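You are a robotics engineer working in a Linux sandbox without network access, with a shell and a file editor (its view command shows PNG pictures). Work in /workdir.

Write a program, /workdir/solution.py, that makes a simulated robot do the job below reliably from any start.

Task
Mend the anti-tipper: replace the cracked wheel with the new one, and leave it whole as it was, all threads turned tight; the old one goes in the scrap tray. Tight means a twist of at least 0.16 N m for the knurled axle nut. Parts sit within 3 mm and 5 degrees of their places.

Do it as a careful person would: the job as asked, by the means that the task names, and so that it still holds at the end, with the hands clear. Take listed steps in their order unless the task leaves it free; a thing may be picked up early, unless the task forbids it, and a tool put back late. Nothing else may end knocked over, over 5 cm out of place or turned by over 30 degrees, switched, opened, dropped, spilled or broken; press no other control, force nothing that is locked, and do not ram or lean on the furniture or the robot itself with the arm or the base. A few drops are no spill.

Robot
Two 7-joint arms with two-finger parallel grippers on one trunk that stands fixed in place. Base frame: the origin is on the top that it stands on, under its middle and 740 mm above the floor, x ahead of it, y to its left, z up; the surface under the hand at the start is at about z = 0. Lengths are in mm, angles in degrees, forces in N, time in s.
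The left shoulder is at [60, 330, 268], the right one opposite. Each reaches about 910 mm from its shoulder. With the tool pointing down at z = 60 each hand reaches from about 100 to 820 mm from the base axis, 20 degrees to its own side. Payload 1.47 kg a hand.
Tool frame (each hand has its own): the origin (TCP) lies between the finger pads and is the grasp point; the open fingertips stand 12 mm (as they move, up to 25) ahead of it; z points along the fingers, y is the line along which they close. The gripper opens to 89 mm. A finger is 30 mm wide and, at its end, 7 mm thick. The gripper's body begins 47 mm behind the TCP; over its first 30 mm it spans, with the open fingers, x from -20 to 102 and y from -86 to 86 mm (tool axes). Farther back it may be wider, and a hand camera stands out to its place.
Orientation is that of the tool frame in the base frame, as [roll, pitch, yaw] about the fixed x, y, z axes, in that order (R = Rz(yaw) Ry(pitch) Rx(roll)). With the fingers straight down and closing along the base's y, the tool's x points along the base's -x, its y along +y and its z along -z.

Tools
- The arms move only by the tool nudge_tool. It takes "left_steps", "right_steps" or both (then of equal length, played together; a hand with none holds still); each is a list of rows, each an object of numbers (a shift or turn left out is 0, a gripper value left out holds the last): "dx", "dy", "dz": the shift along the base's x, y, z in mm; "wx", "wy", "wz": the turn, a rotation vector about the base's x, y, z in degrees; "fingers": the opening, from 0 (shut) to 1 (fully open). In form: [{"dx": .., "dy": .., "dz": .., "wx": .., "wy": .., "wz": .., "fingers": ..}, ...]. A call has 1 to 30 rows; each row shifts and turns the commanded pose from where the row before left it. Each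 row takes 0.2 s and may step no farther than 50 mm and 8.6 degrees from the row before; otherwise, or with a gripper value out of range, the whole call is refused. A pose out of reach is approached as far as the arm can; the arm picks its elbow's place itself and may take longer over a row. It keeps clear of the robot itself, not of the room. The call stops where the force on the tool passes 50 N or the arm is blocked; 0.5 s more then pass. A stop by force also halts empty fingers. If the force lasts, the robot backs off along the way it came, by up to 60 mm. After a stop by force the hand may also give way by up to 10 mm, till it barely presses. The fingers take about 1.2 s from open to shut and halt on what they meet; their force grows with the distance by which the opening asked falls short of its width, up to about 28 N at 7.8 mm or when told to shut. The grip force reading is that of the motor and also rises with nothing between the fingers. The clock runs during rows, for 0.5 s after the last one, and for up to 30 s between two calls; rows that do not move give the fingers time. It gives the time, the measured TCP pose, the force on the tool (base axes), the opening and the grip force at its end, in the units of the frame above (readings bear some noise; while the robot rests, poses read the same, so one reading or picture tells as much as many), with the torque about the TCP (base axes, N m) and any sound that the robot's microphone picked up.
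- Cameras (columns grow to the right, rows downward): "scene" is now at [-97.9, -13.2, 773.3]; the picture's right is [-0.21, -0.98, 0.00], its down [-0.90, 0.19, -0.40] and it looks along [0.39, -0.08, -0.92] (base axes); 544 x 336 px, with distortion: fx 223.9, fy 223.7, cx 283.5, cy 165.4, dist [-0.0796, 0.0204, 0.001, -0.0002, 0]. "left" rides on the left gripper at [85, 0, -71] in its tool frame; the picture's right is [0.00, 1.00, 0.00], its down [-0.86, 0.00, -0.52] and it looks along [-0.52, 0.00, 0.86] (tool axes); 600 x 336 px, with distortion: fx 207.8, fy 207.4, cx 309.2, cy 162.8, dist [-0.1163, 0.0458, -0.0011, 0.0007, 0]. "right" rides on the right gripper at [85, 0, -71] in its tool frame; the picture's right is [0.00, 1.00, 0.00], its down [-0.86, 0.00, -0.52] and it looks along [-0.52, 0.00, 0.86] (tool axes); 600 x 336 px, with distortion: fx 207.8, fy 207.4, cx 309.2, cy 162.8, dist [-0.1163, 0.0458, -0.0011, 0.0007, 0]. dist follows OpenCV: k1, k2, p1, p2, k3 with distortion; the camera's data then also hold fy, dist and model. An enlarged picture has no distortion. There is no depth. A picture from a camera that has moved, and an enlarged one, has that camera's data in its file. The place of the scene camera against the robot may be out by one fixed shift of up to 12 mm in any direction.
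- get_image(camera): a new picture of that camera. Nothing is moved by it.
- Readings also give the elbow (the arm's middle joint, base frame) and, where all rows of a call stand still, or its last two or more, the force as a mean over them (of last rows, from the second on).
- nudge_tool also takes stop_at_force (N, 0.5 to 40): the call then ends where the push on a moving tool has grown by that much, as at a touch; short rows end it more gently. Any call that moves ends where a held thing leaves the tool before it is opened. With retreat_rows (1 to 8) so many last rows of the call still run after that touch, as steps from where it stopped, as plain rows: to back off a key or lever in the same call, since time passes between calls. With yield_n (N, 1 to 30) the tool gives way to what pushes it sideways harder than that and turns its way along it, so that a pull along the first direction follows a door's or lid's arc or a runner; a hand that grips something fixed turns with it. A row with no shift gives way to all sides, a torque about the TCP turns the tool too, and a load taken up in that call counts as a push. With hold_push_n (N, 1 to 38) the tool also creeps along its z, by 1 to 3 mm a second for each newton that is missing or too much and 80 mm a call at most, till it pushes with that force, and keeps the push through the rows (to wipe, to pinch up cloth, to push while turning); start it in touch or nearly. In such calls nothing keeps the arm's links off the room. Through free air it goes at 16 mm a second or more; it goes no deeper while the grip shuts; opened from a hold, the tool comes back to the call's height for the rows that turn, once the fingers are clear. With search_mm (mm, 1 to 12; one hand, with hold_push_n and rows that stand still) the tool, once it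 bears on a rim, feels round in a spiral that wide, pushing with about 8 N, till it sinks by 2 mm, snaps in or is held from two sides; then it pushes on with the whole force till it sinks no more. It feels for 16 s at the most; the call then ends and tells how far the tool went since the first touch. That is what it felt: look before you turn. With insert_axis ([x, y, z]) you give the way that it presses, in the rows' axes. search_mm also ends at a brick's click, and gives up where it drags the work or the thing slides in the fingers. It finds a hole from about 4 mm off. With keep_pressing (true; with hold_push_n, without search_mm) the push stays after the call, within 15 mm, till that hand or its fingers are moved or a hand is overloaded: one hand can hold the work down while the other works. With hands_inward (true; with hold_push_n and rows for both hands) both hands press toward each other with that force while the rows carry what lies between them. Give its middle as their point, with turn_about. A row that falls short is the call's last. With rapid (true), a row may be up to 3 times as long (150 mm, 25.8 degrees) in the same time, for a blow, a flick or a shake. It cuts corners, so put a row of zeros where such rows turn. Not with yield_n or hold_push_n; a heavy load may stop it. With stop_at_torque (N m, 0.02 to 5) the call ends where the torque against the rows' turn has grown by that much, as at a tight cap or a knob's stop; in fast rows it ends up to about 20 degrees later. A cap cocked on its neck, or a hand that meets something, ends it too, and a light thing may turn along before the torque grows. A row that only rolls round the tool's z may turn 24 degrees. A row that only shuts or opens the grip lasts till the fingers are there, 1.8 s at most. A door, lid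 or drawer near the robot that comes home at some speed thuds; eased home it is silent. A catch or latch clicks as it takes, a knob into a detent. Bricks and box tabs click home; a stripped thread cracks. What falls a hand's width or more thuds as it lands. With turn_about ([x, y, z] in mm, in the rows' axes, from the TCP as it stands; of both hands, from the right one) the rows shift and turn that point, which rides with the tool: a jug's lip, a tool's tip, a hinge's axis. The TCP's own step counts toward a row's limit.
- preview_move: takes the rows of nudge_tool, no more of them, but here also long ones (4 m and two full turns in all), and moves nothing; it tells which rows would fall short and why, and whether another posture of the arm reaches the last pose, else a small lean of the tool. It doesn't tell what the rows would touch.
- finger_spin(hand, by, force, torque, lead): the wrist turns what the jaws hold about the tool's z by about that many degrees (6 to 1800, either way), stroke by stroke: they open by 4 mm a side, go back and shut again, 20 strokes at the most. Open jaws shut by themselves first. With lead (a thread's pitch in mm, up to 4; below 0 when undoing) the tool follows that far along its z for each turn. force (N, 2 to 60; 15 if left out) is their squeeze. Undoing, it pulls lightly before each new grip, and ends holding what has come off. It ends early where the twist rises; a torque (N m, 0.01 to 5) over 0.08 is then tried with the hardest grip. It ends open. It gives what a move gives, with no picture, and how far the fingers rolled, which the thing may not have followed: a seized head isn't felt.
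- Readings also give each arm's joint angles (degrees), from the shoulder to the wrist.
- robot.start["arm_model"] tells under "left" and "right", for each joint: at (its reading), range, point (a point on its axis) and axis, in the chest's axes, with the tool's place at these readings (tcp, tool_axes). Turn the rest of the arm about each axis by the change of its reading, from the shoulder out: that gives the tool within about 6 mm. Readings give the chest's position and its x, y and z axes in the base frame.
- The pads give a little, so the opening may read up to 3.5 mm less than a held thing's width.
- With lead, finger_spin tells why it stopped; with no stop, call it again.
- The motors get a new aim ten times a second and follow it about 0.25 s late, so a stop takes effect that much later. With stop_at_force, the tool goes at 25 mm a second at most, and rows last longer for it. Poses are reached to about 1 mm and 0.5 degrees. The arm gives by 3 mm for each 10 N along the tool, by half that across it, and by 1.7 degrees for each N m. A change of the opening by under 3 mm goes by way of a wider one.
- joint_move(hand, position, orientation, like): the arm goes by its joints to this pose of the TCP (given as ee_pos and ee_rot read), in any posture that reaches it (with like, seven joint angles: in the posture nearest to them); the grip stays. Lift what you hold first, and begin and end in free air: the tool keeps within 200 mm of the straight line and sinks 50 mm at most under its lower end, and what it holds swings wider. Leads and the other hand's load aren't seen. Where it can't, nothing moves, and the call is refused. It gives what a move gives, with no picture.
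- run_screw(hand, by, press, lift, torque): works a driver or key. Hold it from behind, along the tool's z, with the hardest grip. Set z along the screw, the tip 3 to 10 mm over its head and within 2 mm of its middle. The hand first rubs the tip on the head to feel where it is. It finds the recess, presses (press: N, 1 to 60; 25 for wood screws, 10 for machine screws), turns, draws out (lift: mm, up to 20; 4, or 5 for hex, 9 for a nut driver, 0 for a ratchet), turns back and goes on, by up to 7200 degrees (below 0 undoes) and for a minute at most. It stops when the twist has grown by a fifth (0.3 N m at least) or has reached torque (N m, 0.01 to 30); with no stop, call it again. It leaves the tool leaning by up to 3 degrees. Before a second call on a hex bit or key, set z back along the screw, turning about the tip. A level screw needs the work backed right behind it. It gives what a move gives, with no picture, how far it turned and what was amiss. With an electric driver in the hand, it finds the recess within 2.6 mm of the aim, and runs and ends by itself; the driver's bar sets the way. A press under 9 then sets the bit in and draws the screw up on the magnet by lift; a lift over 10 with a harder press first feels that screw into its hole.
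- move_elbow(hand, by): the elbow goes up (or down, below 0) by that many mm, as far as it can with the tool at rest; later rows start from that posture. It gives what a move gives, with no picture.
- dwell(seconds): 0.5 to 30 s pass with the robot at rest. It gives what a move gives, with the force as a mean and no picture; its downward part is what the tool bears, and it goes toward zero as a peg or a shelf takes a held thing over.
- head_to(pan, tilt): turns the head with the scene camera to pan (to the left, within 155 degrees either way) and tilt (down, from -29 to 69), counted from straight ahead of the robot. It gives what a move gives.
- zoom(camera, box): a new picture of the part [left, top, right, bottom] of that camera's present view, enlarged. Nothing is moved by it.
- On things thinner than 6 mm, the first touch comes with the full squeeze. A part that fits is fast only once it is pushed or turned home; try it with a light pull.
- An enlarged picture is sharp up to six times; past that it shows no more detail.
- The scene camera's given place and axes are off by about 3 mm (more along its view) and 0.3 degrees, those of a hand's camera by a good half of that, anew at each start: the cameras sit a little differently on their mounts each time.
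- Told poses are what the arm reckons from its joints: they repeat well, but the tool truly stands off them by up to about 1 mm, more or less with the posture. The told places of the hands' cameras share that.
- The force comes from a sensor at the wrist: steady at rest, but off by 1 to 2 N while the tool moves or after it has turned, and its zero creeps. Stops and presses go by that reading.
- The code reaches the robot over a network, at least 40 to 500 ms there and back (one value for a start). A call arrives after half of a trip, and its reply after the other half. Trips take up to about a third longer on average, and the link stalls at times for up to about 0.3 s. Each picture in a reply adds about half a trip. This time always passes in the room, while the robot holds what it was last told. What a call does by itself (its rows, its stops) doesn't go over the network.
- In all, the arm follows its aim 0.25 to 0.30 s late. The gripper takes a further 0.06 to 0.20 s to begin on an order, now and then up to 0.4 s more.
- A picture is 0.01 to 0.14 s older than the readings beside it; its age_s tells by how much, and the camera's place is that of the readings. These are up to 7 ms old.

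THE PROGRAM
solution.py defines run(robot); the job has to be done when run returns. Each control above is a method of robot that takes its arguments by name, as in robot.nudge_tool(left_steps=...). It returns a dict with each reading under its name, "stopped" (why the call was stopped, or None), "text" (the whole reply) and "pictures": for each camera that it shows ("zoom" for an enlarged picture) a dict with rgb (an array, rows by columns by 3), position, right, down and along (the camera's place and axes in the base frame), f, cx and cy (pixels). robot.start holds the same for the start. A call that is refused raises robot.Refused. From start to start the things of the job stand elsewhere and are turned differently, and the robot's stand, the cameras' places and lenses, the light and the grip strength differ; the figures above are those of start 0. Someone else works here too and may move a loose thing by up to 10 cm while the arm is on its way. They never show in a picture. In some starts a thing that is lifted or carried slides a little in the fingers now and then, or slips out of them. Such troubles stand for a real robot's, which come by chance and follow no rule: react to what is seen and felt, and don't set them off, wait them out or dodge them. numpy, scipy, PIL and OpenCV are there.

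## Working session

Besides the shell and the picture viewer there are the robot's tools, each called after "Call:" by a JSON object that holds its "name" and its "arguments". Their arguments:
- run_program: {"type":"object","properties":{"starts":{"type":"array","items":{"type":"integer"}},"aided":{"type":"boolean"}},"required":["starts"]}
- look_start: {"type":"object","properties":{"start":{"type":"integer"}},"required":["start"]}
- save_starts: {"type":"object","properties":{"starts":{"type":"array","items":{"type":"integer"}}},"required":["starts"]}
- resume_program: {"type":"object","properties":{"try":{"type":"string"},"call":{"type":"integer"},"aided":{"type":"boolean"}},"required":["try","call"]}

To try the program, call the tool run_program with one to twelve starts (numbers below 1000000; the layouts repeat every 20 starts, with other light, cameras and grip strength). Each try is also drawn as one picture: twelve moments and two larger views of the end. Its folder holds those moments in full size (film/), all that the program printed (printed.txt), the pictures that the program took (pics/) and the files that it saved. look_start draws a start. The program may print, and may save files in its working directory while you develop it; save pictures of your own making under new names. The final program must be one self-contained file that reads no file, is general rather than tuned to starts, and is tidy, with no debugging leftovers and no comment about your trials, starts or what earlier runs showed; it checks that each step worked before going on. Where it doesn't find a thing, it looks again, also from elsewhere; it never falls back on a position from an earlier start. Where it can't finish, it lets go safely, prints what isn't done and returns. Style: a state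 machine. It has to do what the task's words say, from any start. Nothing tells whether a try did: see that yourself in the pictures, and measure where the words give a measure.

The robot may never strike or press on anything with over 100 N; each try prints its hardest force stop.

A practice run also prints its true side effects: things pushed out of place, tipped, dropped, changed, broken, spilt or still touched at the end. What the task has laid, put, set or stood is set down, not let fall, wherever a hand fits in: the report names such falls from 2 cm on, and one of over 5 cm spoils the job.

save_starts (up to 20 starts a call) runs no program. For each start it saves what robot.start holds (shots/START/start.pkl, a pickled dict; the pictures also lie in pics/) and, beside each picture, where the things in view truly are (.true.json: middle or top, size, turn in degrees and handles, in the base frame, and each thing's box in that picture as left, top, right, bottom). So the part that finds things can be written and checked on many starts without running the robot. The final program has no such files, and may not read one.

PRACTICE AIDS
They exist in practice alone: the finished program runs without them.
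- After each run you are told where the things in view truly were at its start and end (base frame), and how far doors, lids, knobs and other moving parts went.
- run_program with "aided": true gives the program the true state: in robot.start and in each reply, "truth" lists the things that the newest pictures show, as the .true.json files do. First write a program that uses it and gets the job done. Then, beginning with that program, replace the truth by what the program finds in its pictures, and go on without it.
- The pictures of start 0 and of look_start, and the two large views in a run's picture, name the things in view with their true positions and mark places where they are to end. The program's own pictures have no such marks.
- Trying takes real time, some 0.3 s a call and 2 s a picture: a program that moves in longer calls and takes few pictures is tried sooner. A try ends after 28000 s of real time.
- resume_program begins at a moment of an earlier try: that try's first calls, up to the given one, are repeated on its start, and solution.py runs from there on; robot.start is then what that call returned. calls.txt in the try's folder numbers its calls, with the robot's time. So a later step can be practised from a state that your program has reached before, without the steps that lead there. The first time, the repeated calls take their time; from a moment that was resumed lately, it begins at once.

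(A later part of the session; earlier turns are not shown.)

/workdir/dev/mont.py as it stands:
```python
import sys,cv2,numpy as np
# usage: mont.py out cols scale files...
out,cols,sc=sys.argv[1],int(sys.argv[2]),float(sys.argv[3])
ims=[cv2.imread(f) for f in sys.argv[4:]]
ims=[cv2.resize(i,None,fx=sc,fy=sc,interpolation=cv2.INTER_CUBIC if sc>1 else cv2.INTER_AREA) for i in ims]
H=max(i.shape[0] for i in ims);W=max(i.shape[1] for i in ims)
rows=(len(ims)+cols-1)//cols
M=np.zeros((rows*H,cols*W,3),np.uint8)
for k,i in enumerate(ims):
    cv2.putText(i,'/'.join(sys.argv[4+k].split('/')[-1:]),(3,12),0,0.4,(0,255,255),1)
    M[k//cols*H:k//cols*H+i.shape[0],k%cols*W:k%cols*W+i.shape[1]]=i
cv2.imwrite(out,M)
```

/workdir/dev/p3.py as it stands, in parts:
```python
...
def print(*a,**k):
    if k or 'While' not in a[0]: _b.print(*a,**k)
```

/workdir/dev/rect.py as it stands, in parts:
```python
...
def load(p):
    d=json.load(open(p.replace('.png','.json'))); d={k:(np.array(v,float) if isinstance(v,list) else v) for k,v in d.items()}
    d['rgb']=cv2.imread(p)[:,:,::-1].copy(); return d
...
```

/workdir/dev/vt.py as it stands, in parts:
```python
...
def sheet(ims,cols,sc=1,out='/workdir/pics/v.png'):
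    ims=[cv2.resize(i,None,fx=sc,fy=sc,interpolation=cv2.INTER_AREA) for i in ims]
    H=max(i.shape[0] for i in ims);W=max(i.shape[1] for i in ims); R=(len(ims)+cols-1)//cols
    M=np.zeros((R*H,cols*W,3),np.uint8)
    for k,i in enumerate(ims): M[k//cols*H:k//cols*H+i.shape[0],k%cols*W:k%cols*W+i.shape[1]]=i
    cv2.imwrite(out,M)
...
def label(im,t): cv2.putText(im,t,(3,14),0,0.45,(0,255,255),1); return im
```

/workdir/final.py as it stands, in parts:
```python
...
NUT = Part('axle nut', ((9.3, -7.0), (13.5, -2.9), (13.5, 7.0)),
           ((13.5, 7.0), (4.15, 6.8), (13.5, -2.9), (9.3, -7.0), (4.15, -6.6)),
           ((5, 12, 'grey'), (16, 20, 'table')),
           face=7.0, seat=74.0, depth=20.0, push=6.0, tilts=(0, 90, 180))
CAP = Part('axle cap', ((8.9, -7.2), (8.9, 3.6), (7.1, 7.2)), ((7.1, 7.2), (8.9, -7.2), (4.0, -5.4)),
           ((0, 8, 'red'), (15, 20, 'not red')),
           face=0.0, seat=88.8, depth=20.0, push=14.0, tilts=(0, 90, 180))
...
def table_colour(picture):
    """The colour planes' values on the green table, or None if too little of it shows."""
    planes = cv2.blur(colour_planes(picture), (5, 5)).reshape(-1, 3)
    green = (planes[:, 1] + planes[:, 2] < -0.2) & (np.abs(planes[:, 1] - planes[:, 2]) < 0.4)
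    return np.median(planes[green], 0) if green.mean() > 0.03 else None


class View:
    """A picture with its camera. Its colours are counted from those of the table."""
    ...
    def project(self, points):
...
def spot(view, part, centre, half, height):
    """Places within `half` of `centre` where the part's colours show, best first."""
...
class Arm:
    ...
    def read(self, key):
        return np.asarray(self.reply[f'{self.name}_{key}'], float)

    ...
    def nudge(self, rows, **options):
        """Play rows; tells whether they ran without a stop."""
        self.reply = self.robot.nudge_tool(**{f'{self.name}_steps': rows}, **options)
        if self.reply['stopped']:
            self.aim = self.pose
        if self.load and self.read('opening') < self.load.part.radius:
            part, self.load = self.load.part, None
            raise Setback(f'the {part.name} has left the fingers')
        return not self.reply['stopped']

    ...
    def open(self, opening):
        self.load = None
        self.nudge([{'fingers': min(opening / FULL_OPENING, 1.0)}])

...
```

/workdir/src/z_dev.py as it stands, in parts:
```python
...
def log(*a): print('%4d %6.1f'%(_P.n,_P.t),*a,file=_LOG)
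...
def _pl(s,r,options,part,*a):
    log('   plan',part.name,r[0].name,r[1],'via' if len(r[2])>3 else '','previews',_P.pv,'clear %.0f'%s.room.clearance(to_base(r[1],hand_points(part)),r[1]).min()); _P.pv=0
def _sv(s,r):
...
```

Call:
{"name": "run_program", "arguments": {"starts": [32,33,34,35,36,37,38,39,24,29], "aided": true}}

```text
start 32: the program ran to its end; ended at 1071 s after 686 calls; force stops 0; side effects: none; picture: runs/030_start32/film.png
truly, at the start (base frame, mm): new wheel middle [123.0, -52.0, 11.0], turned 104.0 degrees; knurled axle nut middle [200.0, 50.0, 74.0], turned -90.0 degrees; axle cap middle [200.0, 50.0, 89.0], turned -90.0 degrees; cracked wheel middle [200.0, 50.0, 55.0], turned -90.0 degrees; scrap tray top [239.0, 142.0, 4.0], turned 50.0 degrees; wheel leaflet middle [508.0, 26.0, 133.0], turned -96.0 degrees; scrap tray middle [239.0, 142.0, 15.0], turned 50.0 degrees; safety goggles middle [490.0, 380.0, 37.0], turned -96.0 degrees; angle bracket middle [385.0, 370.0, 30.0], turned -65.0 degrees; masking tape middle [490.0, -290.0, 13.0], turned -90.0 degrees; marker pen middle [385.0, -340.0, 9.0], turned -82.0 degrees; tape measure middle [620.0, -280.0, 33.0], turned -70.0 degrees
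truly, at the end (base frame, mm): new wheel middle [200.0, 50.0, 55.0], turned 59.0 degrees; knurled axle nut middle [224.0, -12.0, 7.0], turned -133.0 degrees; axle cap middle [288.0, 58.0, 8.0], turned -95.0 degrees; cracked wheel middle [202.0, 154.0, 15.0], turned -83.0 degrees; scrap tray top [218.0, 163.0, 4.0], turned 32.0 degrees; angle bracket middle [385.0, 370.0, 30.0], turned -65.0 degrees; marker pen middle [385.0, -340.0, 9.0], turned -82.0 degrees; safety goggles middle [490.0, 380.0, 37.0], turned -96.0 degrees; nail brush middle [380.0, -490.0, 17.0], turned -100.0 degrees; sanding block middle [380.0, 520.0, 15.0], turned -78.0 degrees; glue bottle middle [480.0, 550.0, 88.0], turned -80.0 degrees; masking tape middle [490.0, -290.0, 13.0], turned -90.0 degrees; scrap tray middle [218.0, 163.0, 15.0], turned 32.0 degrees; spring clamp middle [502.0, -459.0, 12.0], turned -85.0 degrees; oil can middle [600.0, -459.0, 93.0], turned -75.0 degrees
Not done: put on the nut; tighten the nut; put on the cap; check the finished work

start 33: the program ran to its end; ended at 1129 s after 887 calls; force stops 0; side effects: aw nut on the floor; picture: runs/030_start33/film.png
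truly, at the start (base frame, mm): new wheel middle [162.0, -68.0, 11.0], turned 168.0 degrees; knurled axle nut middle [250.0, -100.0, 74.0], turned -90.0 degrees; axle cap middle [250.0, -100.0, 89.0], turned -90.0 degrees; cracked wheel middle [250.0, -100.0, 55.0], turned -90.0 degrees; scrap tray top [331.0, -95.0, 4.0], turned 78.0 degrees; wheel leaflet middle [534.0, -120.0, 133.0], turned -85.0 degrees; marker pen middle [435.0, -490.0, 9.0], turned -82.0 degrees; scrap tray middle [331.0, -95.0, 15.0], turned 78.0 degrees; masking tape middle [540.0, -440.0, 13.0], turned -90.0 degrees; nail brush middle [430.0, -640.0, 17.0], turned -100.0 degrees; safety goggles middle [540.0, 230.0, 37.0], turned -96.0 degrees; angle bracket middle [435.0, 220.0, 30.0], turned -65.0 degrees; spring clamp middle [552.0, -609.0, 12.0], turned -85.0 degrees; tape measure middle [670.0, -430.0, 33.0], turned -70.0 degrees; oil can middle [650.0, -609.0, 93.0], turned -75.0 degrees; box of wood screws middle [665.0, 220.0, 26.0], turned -85.0 degrees
truly, at the end (base frame, mm): new wheel middle [250.0, -100.0, 55.0], turned -138.0 degrees; axle cap middle [254.0, -3.0, 8.0], turned -86.0 degrees; cracked wheel middle [335.0, -93.0, 15.0], turned -103.0 degrees; scrap tray top [331.0, -95.0, 4.0], turned 78.0 degrees; sanding block middle [430.0, 370.0, 15.0], turned -78.0 degrees; glue bottle middle [530.0, 400.0, 88.0], turned -80.0 degrees; angle bracket middle [435.0, 220.0, 30.0], turned -65.0 degrees; marker pen middle [435.0, -490.0, 9.0], turned -82.0 degrees; safety goggles middle [540.0, 230.0, 37.0], turned -96.0 degrees; masking tape middle [540.0, -440.0, 13.0], turned -90.0 degrees; wheel leaflet middle [534.0, -120.0, 133.0], turned -85.0 degrees; scrap tray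 middle [331.0, -95.0, 15.0], turned 78.0 degrees
Not done: put on the nut; tighten the nut; put on the cap; check the finished work

start 34: the program ran to its end; ended at 820 s after 435 calls; force stops 0; side effects: none; picture: runs/030_start34/film.png
truly, at the start (base frame, mm): new wheel middle [130.0, 10.0, 11.0], turned 149.0 degrees; knurled axle nut middle [150.0, -50.0, 74.0], turned -90.0 degrees; axle cap middle [150.0, -50.0, 89.0], turned -90.0 degrees; cracked wheel middle [150.0, -50.0, 55.0], turned -90.0 degrees; scrap tray top [69.0, 146.0, 4.0], turned -97.0 degrees; wheel leaflet middle [401.0, -72.0, 133.0], turned -90.0 degrees; masking tape middle [440.0, -390.0, 13.0], turned -90.0 degrees; marker pen middle [335.0, -440.0, 9.0], turned -82.0 degrees; safety goggles middle [440.0, 280.0, 37.0], turned -96.0 degrees; tape measure middle [570.0, -380.0, 33.0], turned -70.0 degrees; angle bracket middle [335.0, 270.0, 30.0], turned -65.0 degrees; box of wood screws middle [565.0, 270.0, 26.0], turned -85.0 degrees; spring clamp middle [452.0, -559.0, 12.0], turned -85.0 degrees; nail brush middle [330.0, -590.0, 17.0], turned -100.0 degrees
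truly, at the end (base frame, mm): new wheel middle [136.0, 5.0, 11.0], turned 147.0 degrees; knurled axle nut middle [284.0, 33.0, 7.0], turned 71.0 degrees; axle cap middle [200.0, 84.0, 8.0], turned 14.0 degrees; cracked wheel middle [78.0, 51.0, 11.0], turned 156.0 degrees; scrap tray top [66.0, 167.0, 4.0], turned -96.0 degrees; glue bottle middle [430.0, 450.0, 88.0], turned -80.0 degrees; safety goggles middle [440.0, 280.0, 37.0], turned -96.0 degrees; sanding block middle [330.0, 420.0, 15.0], turned -78.0 degrees; angle bracket middle [335.0, 270.0, 30.0], turned -65.0 degrees; marker pen middle [335.0, -440.0, 9.0], turned -82.0 degrees; masking tape middle [440.0, -390.0, 13.0], turned -90.0 degrees; nail brush middle [330.0, -590.0, 17.0], turned -100.0 degrees; wheel leaflet middle [402.0, -72.0, 133.0], turned -90.0 degrees; duct tape middle [550.0, 430.0, 24.0], turned -90.0 degrees; tape measure middle [570.0, -380.0, 33.0], turned -70.0 degrees; spring clamp middle [452.0, -559.0, 12.0], turned -85.0 degrees
Not done: lay the cracked wheel in the scrap tray; put on the new wheel; put on the nut; tighten the nut; put on the cap; check the finished work

start 35: the program ran to its end; ended at 1186 s after 843 calls; force stops 0; side effects: none; picture: runs/030_start35/film.png
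truly, at the start (base frame, mm): new wheel middle [103.0, -30.0, 11.0], turned 160.0 degrees; knurled axle nut middle [150.0, -100.0, 74.0], turned -90.0 degrees; axle cap middle [150.0, -100.0, 89.0], turned -90.0 degrees; cracked wheel middle [150.0, -100.0, 55.0], turned -90.0 degrees; scrap tray top [93.0, 166.0, 4.0], turned -99.0 degrees; marker pen middle [335.0, -490.0, 9.0], turned -82.0 degrees; wheel leaflet middle [393.0, -125.0, 133.0], turned -92.0 degrees; masking tape middle [440.0, -440.0, 13.0], turned -90.0 degrees; nail brush middle [330.0, -640.0, 17.0], turned -100.0 degrees; spring clamp middle [452.0, -609.0, 12.0], turned -85.0 degrees; oil can middle [550.0, -610.0, 93.0], turned -75.0 degrees; tape measure middle [570.0, -430.0, 33.0], turned -70.0 degrees; safety goggles middle [440.0, 230.0, 37.0], turned -96.0 degrees; angle bracket middle [335.0, 220.0, 30.0], turned -65.0 degrees
truly, at the end (base frame, mm): new wheel middle [150.0, -100.0, 55.0], turned -96.0 degrees; knurled axle nut middle [150.0, -100.0, 74.0], turned -78.0 degrees; axle cap middle [118.0, 71.0, 9.0], turned -80.0 degrees; cracked wheel middle [95.0, 155.0, 15.0], turned -102.0 degrees; scrap tray top [93.0, 157.0, 4.0], turned -102.0 degrees; glue bottle middle [430.0, 400.0, 88.0], turned -80.0 degrees; sanding block middle [330.0, 370.0, 15.0], turned -78.0 degrees; safety goggles middle [440.0, 230.0, 37.0], turned -96.0 degrees; angle bracket middle [335.0, 220.0, 30.0], turned -65.0 degrees; wheel leaflet middle [393.0, -125.0, 133.0], turned -92.0 degrees; marker pen middle [335.0, -490.0, 9.0], turned -82.0 degrees; masking tape middle [440.0, -440.0, 13.0], turned -90.0 degrees; duct tape middle [550.0, 380.0, 24.0], turned -90.0 degrees; tape measure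 middle [570.0, -430.0, 33.0], turned -70.0 degrees; nail brush middle [330.0, -640.0, 17.0], turned -100.0 degrees; spring clamp middle [452.0, -609.0, 12.0], turned -85.0 degrees
The nut is tight: 0.41 N m.
Not done: put on the cap; check the finished work

start 36: the program ran to its end; ended at 1158 s after 563 calls; force stops 1, the hardest at 50 N; side effects: none; picture: runs/030_start36/film.png
truly, at the start (base frame, mm): new wheel middle [226.0, -153.0, 11.0], turned 22.0 degrees; knurled axle nut middle [150.0, 0.0, 74.0], turned -90.0 degrees; axle cap middle [150.0, 0.0, 89.0], turned -90.0 degrees; cracked wheel middle [150.0, 0.0, 55.0], turned -90.0 degrees; scrap tray top [143.0, 140.0, 4.0], turned 102.0 degrees; wheel leaflet middle [454.0, -10.0, 133.0], turned -79.0 degrees; masking tape middle [440.0, -340.0, 13.0], turned -90.0 degrees; tape measure middle [570.0, -330.0, 33.0], turned -70.0 degrees; marker pen middle [335.0, -390.0, 9.0], turned -82.0 degrees; safety goggles middle [440.0, 330.0, 37.0], turned -96.0 degrees; spring clamp middle [452.0, -509.0, 12.0], turned -85.0 degrees; angle bracket middle [335.0, 320.0, 30.0], turned -65.0 degrees; scrap tray middle [143.0, 140.0, 15.0], turned 102.0 degrees; oil can middle [550.0, -509.0, 93.0], turned -75.0 degrees; nail brush middle [330.0, -540.0, 17.0], turned -100.0 degrees
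truly, at the end (base frame, mm): new wheel middle [150.0, 0.0, 55.0], turned 140.0 degrees; knurled axle nut middle [150.0, 0.0, 74.0], turned 1.0 degrees; axle cap middle [150.0, 0.0, 89.0], turned 51.0 degrees; cracked wheel middle [142.0, 140.0, 15.0], turned -138.0 degrees; scrap tray top [143.0, 140.0, 4.0], turned 102.0 degrees; safety goggles middle [440.0, 330.0, 37.0], turned -96.0 degrees; angle bracket middle [335.0, 320.0, 30.0], turned -65.0 degrees; glue bottle middle [430.0, 500.0, 88.0], turned -80.0 degrees; marker pen middle [335.0, -390.0, 9.0], turned -82.0 degrees; sanding block middle [330.0, 470.0, 15.0], turned -78.0 degrees; masking tape middle [440.0, -340.0, 13.0], turned -90.0 degrees; nail brush middle [330.0, -540.0, 17.0], turned -100.0 degrees; spring clamp middle [452.0, -509.0, 12.0], turned -85.0 degrees; tape measure middle [570.0, -330.0, 33.0], turned -70.0 degrees; duct tape middle [550.0, 480.0, 24.0], turned -90.0 degrees; box of wood screws middle [565.0, 320.0, 26.0], turned -85.0 degrees
The nut is tight: 0.36 N m.
The anti-tipper is mended.

start 37: the program ran to its end; ended at 1028 s after 611 calls; force stops 0; side effects: none; picture: runs/030_start37/film.png
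truly, at the start (base frame, mm): new wheel middle [331.0, -54.0, 11.0], turned 78.0 degrees; knurled axle nut middle [200.0, -50.0, 74.0], turned -90.0 degrees; axle cap middle [200.0, -50.0, 89.0], turned -90.0 degrees; cracked wheel middle [200.0, -50.0, 55.0], turned -90.0 degrees; scrap tray top [105.0, 166.0, 4.0], turned -82.0 degrees; wheel leaflet middle [494.0, -90.0, 133.0], turned -94.0 degrees; masking tape middle [490.0, -390.0, 13.0], turned -90.0 degrees; marker pen middle [385.0, -440.0, 9.0], turned -82.0 degrees; safety goggles middle [490.0, 280.0, 37.0], turned -96.0 degrees; tape measure middle [620.0, -380.0, 33.0], turned -70.0 degrees; angle bracket middle [385.0, 270.0, 30.0], turned -65.0 degrees; spring clamp middle [502.0, -559.0, 12.0], turned -85.0 degrees; scrap tray middle [105.0, 166.0, 15.0], turned -82.0 degrees; nail brush middle [380.0, -590.0, 17.0], turned -100.0 degrees; box of wood screws middle [615.0, 270.0, 26.0], turned -85.0 degrees; sanding block middle [380.0, 420.0, 15.0], turned -78.0 degrees
truly, at the end (base frame, mm): new wheel middle [200.0, -50.0, 55.0], turned 152.0 degrees; knurled axle nut middle [391.0, -21.0, 14.0], turned 173.0 degrees; axle cap middle [242.0, 24.0, 8.0], turned -75.0 degrees; cracked wheel middle [106.0, 166.0, 15.0], turned -79.0 degrees; scrap tray top [105.0, 166.0, 4.0], turned -82.0 degrees; sanding block middle [380.0, 420.0, 15.0], turned -78.0 degrees; glue bottle middle [480.0, 450.0, 88.0], turned -80.0 degrees; angle bracket middle [385.0, 270.0, 30.0], turned -65.0 degrees; safety goggles middle [490.0, 280.0, 37.0], turned -96.0 degrees; marker pen middle [385.0, -440.0, 9.0], turned -82.0 degrees; masking tape middle [490.0, -390.0, 13.0], turned -90.0 degrees; nail brush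 middle [380.0, -590.0, 17.0], turned -100.0 degrees; wheel leaflet middle [494.0, -90.0, 133.0], turned -94.0 degrees; scrap tray middle [105.0, 166.0, 15.0], turned -82.0 degrees; spring clamp middle [502.0, -559.0, 12.0], turned -85.0 degrees; duct tape middle [600.0, 430.0, 24.0], turned -90.0 degrees
Not done: put on the nut; tighten the nut; put on the cap; check the finished work

start 38: the program ran to its end; ended at 876 s after 640 calls; force stops 0; side effects: aw wheel is still touched; picture: runs/030_start38/film.png
truly, at the start (base frame, mm): new wheel middle [130.0, 14.0, 11.0], turned 82.0 degrees; knurled axle nut middle [250.0, -50.0, 74.0], turned -90.0 degrees; axle cap middle [250.0, -50.0, 89.0], turned -90.0 degrees; cracked wheel middle [250.0, -50.0, 55.0], turned -90.0 degrees; scrap tray top [274.0, 160.0, 4.0], turned -80.0 degrees; wheel leaflet middle [498.0, -66.0, 133.0], turned -82.0 degrees; masking tape middle [540.0, -390.0, 13.0], turned -90.0 degrees; marker pen middle [435.0, -440.0, 9.0], turned -82.0 degrees; scrap tray middle [274.0, 160.0, 15.0], turned -80.0 degrees; angle bracket middle [435.0, 270.0, 30.0], turned -65.0 degrees; safety goggles middle [540.0, 280.0, 37.0], turned -96.0 degrees; tape measure middle [670.0, -380.0, 33.0], turned -70.0 degrees; nail brush middle [430.0, -590.0, 17.0], turned -100.0 degrees; spring clamp middle [552.0, -559.0, 12.0], turned -85.0 degrees; sanding block middle [430.0, 420.0, 15.0], turned -78.0 degrees; box of wood screws middle [665.0, 270.0, 26.0], turned -85.0 degrees
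truly, at the end (base frame, mm): new wheel middle [31.0, -69.0, 29.0], turned 41.0 degrees; knurled axle nut middle [365.0, 8.0, 14.0], turned 23.0 degrees; axle cap middle [251.0, 34.0, 8.0], turned -16.0 degrees; cracked wheel middle [275.0, 161.0, 15.0], turned -107.0 degrees; scrap tray top [274.0, 160.0, 4.0], turned -80.0 degrees; sanding block middle [430.0, 420.0, 15.0], turned -78.0 degrees; angle bracket middle [435.0, 270.0, 30.0], turned -65.0 degrees; marker pen middle [435.0, -440.0, 9.0], turned -82.0 degrees; glue bottle middle [530.0, 450.0, 88.0], turned -80.0 degrees; safety goggles middle [540.0, 280.0, 37.0], turned -96.0 degrees; scrap tray middle [274.0, 160.0, 15.0], turned -80.0 degrees; masking tape middle [540.0, -390.0, 13.0], turned -90.0 degrees; nail brush middle [430.0, -590.0, 17.0], turned -100.0 degrees; wheel leaflet middle [499.0, -66.0, 133.0], turned -82.0 degrees
Not done: put on the new wheel; put on the nut; tighten the nut; put on the cap; check the finished work

start 39: the program ran to its end; ended at 806 s after 399 calls; force stops 0; side effects: none; picture: runs/030_start39/film.png
truly, at the start (base frame, mm): new wheel middle [320.0, 184.0, 11.0], turned 44.0 degrees; knurled axle nut middle [250.0, 100.0, 74.0], turned -90.0 degrees; axle cap middle [250.0, 100.0, 89.0], turned -90.0 degrees; cracked wheel middle [250.0, 100.0, 55.0], turned -90.0 degrees; scrap tray top [140.0, 123.0, 4.0], turned -111.0 degrees; wheel leaflet middle [521.0, 97.0, 133.0], turned -90.0 degrees; safety goggles middle [540.0, 430.0, 37.0], turned -96.0 degrees; angle bracket middle [435.0, 420.0, 30.0], turned -65.0 degrees; glue bottle middle [530.0, 600.0, 88.0], turned -80.0 degrees; sanding block middle [430.0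, 570.0, 15.0], turned -78.0 degrees; box of wood screws middle [665.0, 420.0, 26.0], turned -85.0 degrees
truly, at the end (base frame, mm): new wheel middle [320.0, 184.0, 11.0], turned 44.0 degrees; knurled axle nut middle [214.0, 65.0, 7.0], turned 54.0 degrees; axle cap middle [229.0, 164.0, 9.0], turned 99.0 degrees; cracked wheel middle [207.0, 112.0, 28.0], turned -109.0 degrees; scrap tray top [140.0, 123.0, 4.0], turned -110.0 degrees; nail brush middle [430.0, -440.0, 17.0], turned -100.0 degrees; angle bracket middle [435.0, 420.0, 30.0], turned -65.0 degrees; marker pen middle [435.0, -290.0, 9.0], turned -82.0 degrees; safety goggles middle [540.0, 430.0, 37.0], turned -96.0 degrees; sanding block middle [430.0, 570.0, 15.0], turned -78.0 degrees; spring clamp middle [552.0, -409.0, 12.0], turned -85.0 degrees; masking tape middle [540.0, -240.0, 13.0], turned -90.0 degrees; wheel leaflet middle [521.0, 97.0, 133.0], turned -90.0 degrees; glue bottle middle [530.0, 600.0, 88.0], turned -80.0 degrees; scrap tray middle [140.0, 123.0, 15.0], turned -110.0 degrees
Not done: lay the cracked wheel in the scrap tray; put on the new wheel; put on the nut; tighten the nut; put on the cap; check the finished work

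start 24: the program ran to its end; ended at 1950 s after 1203 calls; force stops 0; side effects: none; picture: runs/030_start24/film.png
truly, at the start (base frame, mm): new wheel middle [79.0, 227.0, 11.0], turned 95.0 degrees; knurled axle nut middle [150.0, 50.0, 74.0], turned -90.0 degrees; axle cap middle [150.0, 50.0, 89.0], turned -90.0 degrees; cracked wheel middle [150.0, 50.0, 55.0], turned -90.0 degrees; scrap tray top [219.0, 83.0, 4.0], turned 109.0 degrees; wheel leaflet middle [445.0, 4.0, 133.0], turned -92.0 degrees; safety goggles middle [440.0, 380.0, 37.0], turned -96.0 degrees; angle bracket middle [335.0, 370.0, 30.0], turned -65.0 degrees; glue bottle middle [430.0, 550.0, 88.0], turned -80.0 degrees; scrap tray middle [219.0, 83.0, 15.0], turned 109.0 degrees; sanding block middle [330.0, 520.0, 15.0], turned -78.0 degrees; box of wood screws middle [565.0, 370.0, 26.0], turned -85.0 degrees
truly, at the end (base frame, mm): new wheel middle [150.0, 50.0, 55.0], turned 116.0 degrees; knurled axle nut middle [231.0, 125.0, 11.0], turned 44.0 degrees; axle cap middle [211.0, -58.0, 8.0], turned -91.0 degrees; cracked wheel middle [220.0, 85.0, 21.0], turned -97.0 degrees; scrap tray top [219.0, 84.0, 4.0], turned 108.0 degrees; safety goggles middle [440.0, 380.0, 37.0], turned -96.0 degrees; angle bracket middle [335.0, 370.0, 30.0], turned -65.0 degrees; marker pen middle [335.0, -340.0, 9.0], turned -82.0 degrees; nail brush middle [330.0, -490.0, 17.0], turned -100.0 degrees; glue bottle middle [430.0, 550.0, 88.0], turned -80.0 degrees; sanding block middle [330.0, 520.0, 15.0], turned -78.0 degrees; masking tape middle [440.0, -290.0, 13.0], turned -90.0 degrees; spring clamp middle [452.0, -459.0, 12.0], turned -85.0 degrees; oil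 can middle [550.0, -460.0, 93.0], turned -75.0 degrees; box of wood screws middle [565.0, 370.0, 26.0], turned -85.0 degrees; tape measure middle [570.0, -280.0, 33.0], turned -70.0 degrees
Not done: put on the nut; tighten the nut; put on the cap; check the finished work

start 29: the program ran to its end; ended at 1544 s after 1112 calls; force stops 0; side effects: none; picture: runs/030_start29/film.png
truly, at the start (base frame, mm): new wheel middle [247.0, 115.0, 11.0], turned 51.0 degrees; knurled axle nut middle [200.0, 50.0, 74.0], turned -90.0 degrees; axle cap middle [200.0, 50.0, 89.0], turned -90.0 degrees; cracked wheel middle [200.0, 50.0, 55.0], turned -90.0 degrees; scrap tray top [32.0, 146.0, 4.0], turned 87.0 degrees; safety goggles middle [490.0, 380.0, 37.0], turned -96.0 degrees; angle bracket middle [385.0, 370.0, 30.0], turned -65.0 degrees; glue bottle middle [480.0, 550.0, 88.0], turned -80.0 degrees; sanding block middle [380.0, 520.0, 15.0], turned -78.0 degrees; wheel leaflet middle [540.0, -1.0, 133.0], turned -94.0 degrees; box of wood screws middle [615.0, 370.0, 26.0], turned -85.0 degrees; duct tape middle [600.0, 530.0, 24.0], turned -90.0 degrees
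truly, at the end (base frame, mm): new wheel middle [200.0, 50.0, 55.0], turned 55.0 degrees; knurled axle nut middle [216.0, 64.0, 72.0], turned -143.0 degrees; axle cap middle [267.0, 48.0, 8.0], turned -90.0 degrees; cracked wheel middle [55.0, 142.0, 15.0], turned 76.0 degrees; scrap tray top [33.0, 150.0, 4.0], turned 87.0 degrees; angle bracket middle [385.0, 370.0, 30.0], turned -65.0 degrees; marker pen middle [385.0, -340.0, 9.0], turned -82.0 degrees; safety goggles middle [490.0, 380.0, 37.0], turned -96.0 degrees; nail brush middle [380.0, -490.0, 17.0], turned -100.0 degrees; sanding block middle [380.0, 520.0, 15.0], turned -78.0 degrees; glue bottle middle [480.0, 550.0, 88.0], turned -80.0 degrees; masking tape middle [490.0, -290.0, 13.0], turned -90.0 degrees; spring clamp middle [502.0, -459.0, 12.0], turned -85.0 degrees; oil can middle [600.0, -459.0, 93.0], turned -75.0 degrees
Not done: put on the nut; tighten the nut; put on the cap; check the finished work
```

```bash
cd /workdir; cat > dev/chaos.py <<'E'
import glob,re,sys,itertools
for d in sorted(glob.glob('/workdir/runs/%s*'%sys.argv[1])):
    out=[]
    for l in open(d+'/log.txt'):
        n=l.split()[0] if l.split() else ''
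        if 'CHAOS' in l:
            m=re.search(r'drop (.*) from \[\s*(\S+)\s+(\S+)\s+(\S+).* to (.*)',l)
            out.append('\n  %s DROP %s z%s>%s'%(n,m[1].replace('axle ','').replace(' wheel',''),m[4].split('.')[0],re.sub(r'\.0|[ \[\(\)]','',m[5])))
        elif 'SETBACK' in l and 'left the fingers' not in l:
            t=l.split('SETBACK')[1].strip()
            for a,b in (('no longer','gone'),('anywhere','unseen'),('keeps moving','moving'),('held up','held'),('can reach','reach'),('missed','missed'),('nothing bears','nobear'),('not bare','notbare'),('caught','caught'),('sit square','square'),('not go down','stuck'),('not sit in','unseated'),('show on the axle','offaxle')):
                if a in t: t=b
            out.append(t)
        elif 'Traceback' in l: out.append('CRASH')
    print(d[-7:],' '.join(k+('*%d'%len(g) if len(g)>1 else '') for k,g in ((k,list(g)) for k,g in itertools.groupby(out))))
E
python3 dev/chaos.py 030
```

```text
start24 
  51 DROP cap z154>211,-58,8],0 
  104 DROP nut z156>231,124,11],0 
  137 DROP cracked z139>204,79,15],0 
  222 DROP new z140>156,307,11],180 gone reach unseen*3 reach*2 gone held
start29 
  56 DROP cap z140>267,48,8],0 
  102 DROP nut z139>251,76,13],55 
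  147 DROP cracked z140>119,101,29],90 held*2 
  342 DROP new z110>323,91,11],180 
  419 DROP nut z140>216,64,72],1 unseen*2 reach gone unseen reach unseen
start32 
  56 DROP cap z138>244,39,8],0 
  108 DROP nut z140>None 
  142 DROP cracked z140>None 
  223 DROP new z138>None 
  350 DROP nut z140>224,-12,7],180 held*7
start33 
  49 DROP cap z131>250,-100,91],0 
  117 DROP nut z140>-95,-366,-24],117 
  151 DROP cracked z135>250,-100,55],0 
  216 DROP new z139>185,14,11],180 reach*2 unseen gone*2 reach*3
start34 
  52 DROP cap z140>164,-29,73],0 held 
  123 DROP nut z139>284,33,7],180 
  159 DROP cracked z139>80,50,11],180 held*7
start35 
  51 DROP cap z140>185,-43,9],90 
  103 DROP nut z140>201,17,7],0 
  135 DROP cracked z92>150,-100,55],0 caught 
  211 DROP new z138>150,-100,55],0 
  261 DROP nut z140>169,-54,7],0 
  384 DROP cap z90>119,76,9],88 held reach*3 held*3
start36 
  52 DROP cap z139>235,-56,9],88 
  104 DROP nut z139>257,21,7],0 
  139 DROP cracked z140>150,0,55],0 
  201 DROP new z158>239,-23,11],0 
  287 DROP nut z123>150,0,81],0 held 
  405 DROP cap z110>336,-79,9],90
start37 
  49 DROP cap z131>200,-50,91],0 
  118 DROP nut z140>391,-21,14],90 
  150 DROP cracked z101>200,-50,55],0 caught 
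  217 DROP new z142>315,-30,11],0 reach*7 held
start38 
  54 DROP cap z115>251,34,8],0 
  106 DROP nut z140>365,8,14],90 
  139 DROP cracked z100>250,-50,55],0 caught gone 
  238 DROP new z94>31,-69,29],125 reach*6
start39 
  53 DROP cap z139>229,164,9],88 
  103 DROP nut z135>250,98,92],19 
  139 DROP cracked z140>207,112,28],90 held gone*6
```

```bash
cd /workdir; f(){ awk -v a=$2 -v b=$3 '$1>=a && $1<=b' runs/030_start$1/log.txt | grep -v "survey tray\|> \|on axle\|joint_move\|SETBACK" | sed -E "s/ +/ /g; s/\[ /[/g; s/\. / /g; s/ \]/]/g; s/axle //; s/nudge_tool //; s/previews/pv/; s/\{'stop_at_force': ([0-9]+)\}/f\1/; s/ERR.*//; s/stopped in row [0-9]+ \(\w+ hand\)//" | cut -c1-${5:-150} | head -$4; echo; }; f 32 355 520 13; f 34 162 300 12; f 35 388 600 12; f 37 260 400 5; f 39 145 300 14
```

```text
 358 693.0 plan nut left [199.8 49.4 94.2 0 0 -45] pv 1 clear 6
 368 700.0 plan nut right [247.1 -137.8 29.8 0 12 60] pv 2 clear -17
 373 708.7 rest nut [217.5 -121.4 13.5] tilt 90.3 b -56 m 0.19 
 374 708.7 rest nut [223.4 -130.3 13.5] tilt 90.3 b -57 m 0.22 
 378 716.4 plan nut left [270.9 -263.8 29.8 0 -12 -75] pv 2 clear -15
 383 722.7 rest nut [259.2 -280.4 13.5] tilt 87.7 b 92 m 0.54 
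 384 722.7 rest nut [372.4 -287.3 13.5] tilt 82.6 b 9 m 0.46 
 389 731.9 plan nut left [225.8 -1 31.1 0 24 0] pv 1 clear -23
 394 738.7 rest nut [222.1 -12.5 7.1] tilt 180.0 b -180 m 0.88 
 395 738.7 plan nut left [222.9 -12.5 31.2 0 24 0] pv 1 clear -26
 399 742.0 rest nut [222.2 -12.4 7.1] tilt 180.0 b -180 m 0.88 
 401 747.8 left f6 [223.4, -11.0, 63.0] [-179.8, 24.0, -0.3] op 42.0 [': TOUCH']
 403 751.7 plan nut left [199.8 49.4 94.2 0 0 15] pv 2 clear 6

 167 385.3 plan cracked wheel right [150 -50.3 69 0 0 90] pv 1 clear 11
 179 393.4 plan cracked wheel left [83.5 48.1 26.3 0 12 60] pv 2 clear -10
 184 407.7 rest cracked wheel [79 48.3 11.2] tilt 0.0 b 0 m 0.90 
 185 407.7 plan cracked wheel left [78.3 47.6 26.3 0 12 45] pv 1 clear -9
 189 416.2 rest cracked wheel [78.5 48.3 11.2] tilt 0.0 b 0 m 0.87 
 193 426.4 rest cracked wheel [79.1 49 10.7] tilt 0.0 b 0 m 0.87 
 195 434.0 left f6 [78.8, 47.0, 40.1] [179.8, 11.9, 44.9] op 72.8 [': TOUCH']
 197 438.6 plan cracked wheel left [150 -50.3 69 0 0 45] pv 3 clear 10
 205 445.4 plan cracked wheel right [150 -50.3 69 0 0 90] pv 2 clear 11
 218 456.3 plan cracked wheel right [83.7 48 26.3 0 12 75] pv 2 clear -14
 223 469.9 rest cracked wheel [79.5 49.7 11.3] tilt 0.0 b 0 m 0.99 
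 224 469.9 plan cracked wheel right [79 48.8 26.4 0 12 60] pv 1 clear -6

 394 845.8 plan cap left [149.5 -99.7 108.8 0 0 -150] pv 1 clear 11
 404 854.3 plan cap right [121 72.2 29.8 0 12 90] pv 2 clear 4
 409 862.1 rest cap [118.1 75.9 8.9] tilt 91.1 b 7 m 0.76 
 410 862.1 plan cap right [118.9 76 31 0 24 7.2] pv 1 clear -17
 414 867.2 rest cap [117.6 76.8 8.8] tilt 88.8 b 9 m 1.00 
 418 872.5 rest cap [118.7 76.7 8.6] tilt 88.7 b 9 m 0.98 
 420 875.0 right f6 [118.5, 77.3, 55.0] [-179.9, 24.0, 7.3] op 32.3 [': TOUCH']
 422 879.0 plan cap right [149.5 -99.7 108.8 0 0 0] pv 3 clear 20
 427 881.5 plan cap right [149.5 -99.7 108.8 0 0 -30] pv 1 clear 20
 439 888.1 plan cap right [121 72.8 31.1 0 24 90] pv 4 clear 3
 444 898.4 rest cap [118.4 75.5 8.9] tilt 88.9 b 9 m 0.50 
 445 898.4 rest cap [27.3 103.5 8.9] tilt 90.2 b 117 m 0.56 

 260 592.9 right f3 [201.6, -47.2, 100.3] [-180.0, -24.4, 75.2] op 58.1 [': TOUCH']
 261 598.1 right {'hold_push_n': 6.0, 'search_mm': 4} [200.5, -47.1, 79.2] [179.1, -24.2, 75.3] op 58.1 ['the right tool went since the first touch: [
 263 599.4 plan new wheel right [200.4 -50.1 69 0 0 60] pv 1 clear 16
 274 609.2 plan nut right [208 -114.8 29.8 0 -12 -90] pv 2 clear -11
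 279 619.5 rest nut [195.2 -97.2 13.5] tilt 86.3 b 180 m 0.70 

 147 372.4 plan cracked wheel right [249.4 99.8 69 0 0 105] pv 1 clear 17
 159 380.8 plan cracked wheel left [206.2 117 28.4 0 -35 -15] pv 2 clear -8
 164 395.7 rest cracked wheel [173.3 44.1 27.6] tilt 62.7 b -111 m 0.42 
 165 395.7 rest cracked wheel [189.8 172.1 28.8] tilt 89.3 b -140 m 0.30 
 173 414.9 plan cracked wheel right [86 89 25.2 0 0 90] pv 3 clear -26
 179 425.1 rest cracked wheel [185.9 119.9 31.6] tilt 58.5 b -18 m 0.49 
 180 431.7 right {} [85.3, 89.1, 154.8] [-179.9, 0.0, 90.0] op 72.3 ['right hand out of reach, row 1 (row 1: the arm would meet the other arm; short b
 181 431.7 plan cracked wheel right [249.4 99.8 69 0 0 105] pv 1 clear 17
 187 434.9 plan cracked wheel right [249.4 99.8 69 0 0 45] pv 1 clear 7
 201 443.6 plan cracked wheel left [207.6 116.6 27.9 0 -24 -15] pv 4 clear -10
 206 457.3 rest cracked wheel [152.4 48.1 27.6] tilt 59.7 b -107 m 0.38 
 207 457.3 rest cracked wheel [205.6 111.7 28.8] tilt 87.5 b 161 m 0.88 
 220 473.7 plan cracked wheel left [207.1 111.2 44.8 0 24 -198.9] pv 10 clear -1
 225 482.1 rest cracked wheel [206.9 110.9 28.5] tilt 87.3 b 161 m 0.63 
```

```bash
cd /workdir; L=""; for s in 32 34 35 37 38 39; do f=$(ls runs/030_start$s/pics/*_scene.png | sort -V | tail -1); n=$(basename $f | cut -d_ -f1); L="$L runs/030_start$s/pics/$(printf %03d $((10#$n+1)))_zoom.png"; done; python3 dev/mont.py pics/v.png 3 0.85 $L
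```

```text
(no output)
```

View /workdir/pics/v.png

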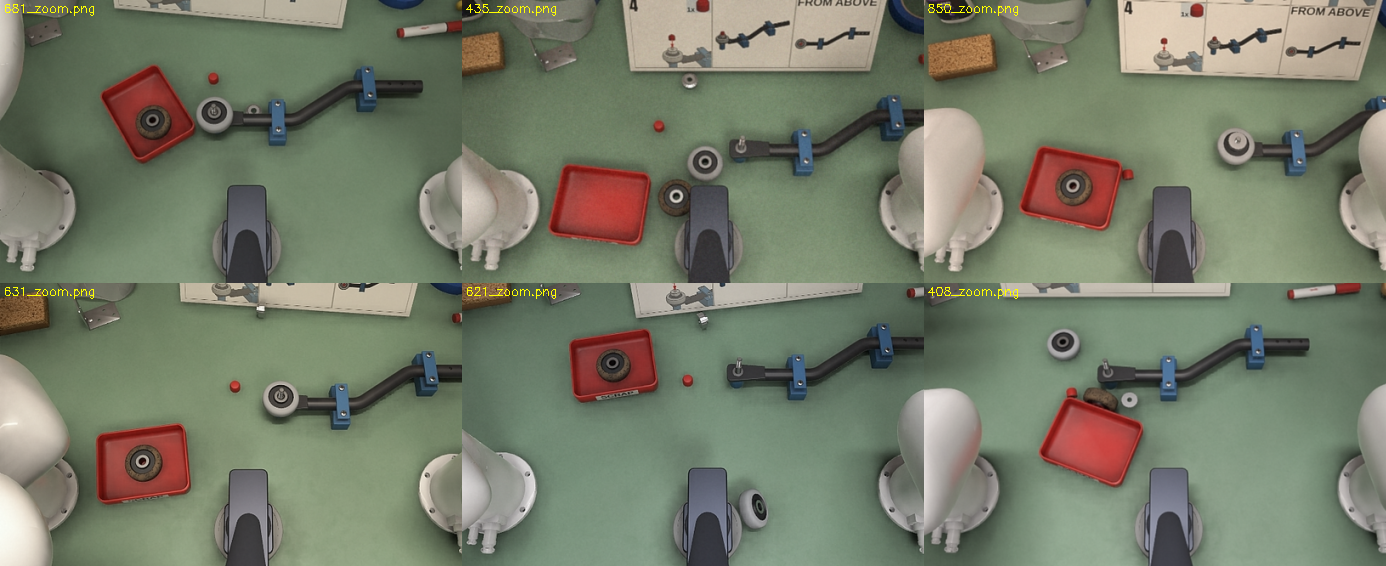

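```bash
cd /workdir; cat > /tmp/a.py <<'E'
exec(open('/workdir/dev/vt.py').read())
T={24:(231,125),29:(216,64),32:(224,-12),37:(391,-21),38:(365,8),39:(214,65),35:(118,71),34:(284,33)}
ims=[]
for s,t in T.items():
    F=sorted(glob.glob('/workdir/runs/030_start%d/pics/*_scene.png'%s),key=lambda f:int(f.rsplit('/',1)[1].split('_')[0]))
    def z(f):
        n=int(f.rsplit('/',1)[1].split('_')[0]); p=load(f.rsplit('/',1)[0]+'/%03d_zoom.png'%(n+1)); return View(p,table_colour(load(f)),np.zeros(3))
    a,b=z(F[2]),z(F[-1])
    P=CAP if s==35 else NUT
    print(s,[(round(float(sc),2),int(np.linalg.norm(p[:2]-t))) for sc,p in spot(b,P,np.array([200,20]),420,7)])
    d=np.linalg.norm(cv2.GaussianBlur(a.planes-b.planes,(0,0),1.0),axis=-1)
    im=cv2.cvtColor(np.clip(d*600,0,255).astype(np.uint8),cv2.COLOR_GRAY2BGR)
    u=b.project(np.r_[t,7]); cv2.circle(im,(int(u[0]),int(u[1])),22,(0,255,0),1); ims.append(label(im,str(s)))
sheet(ims[:6],3,0.8)
E
python3 /tmp/a.py
```

```text
24 [(0.73, 403), (0.7, 322), (0.58, 362), (0.58, 450), (0.57, 381)]
29 [(0.74, 349), (0.71, 350), (0.58, 330), (0.58, 412), (0.58, 28)]
32 [(0.74, 276), (0.71, 411), (0.58, 352), (0.58, 334), (0.57, 130)]
37 [(0.57, 250), (0.56, 335), (0.56, 264), (0.56, 245), (0.54, 319)]
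38 [(0.71, 500), (0.58, 237), (0.57, 249), (0.56, 265), (0.55, 219)]
39 [(0.99, 2), (0.73, 314), (0.71, 339), (0.56, 378), (0.56, 173)]
35 [(1.0, 328), (0.72, 4), (0.59, 144), (0.57, 167), (0.54, 89)]
34 [(0.86, 5), (0.72, 407), (0.58, 272), (0.57, 258), (0.57, 291)]
```

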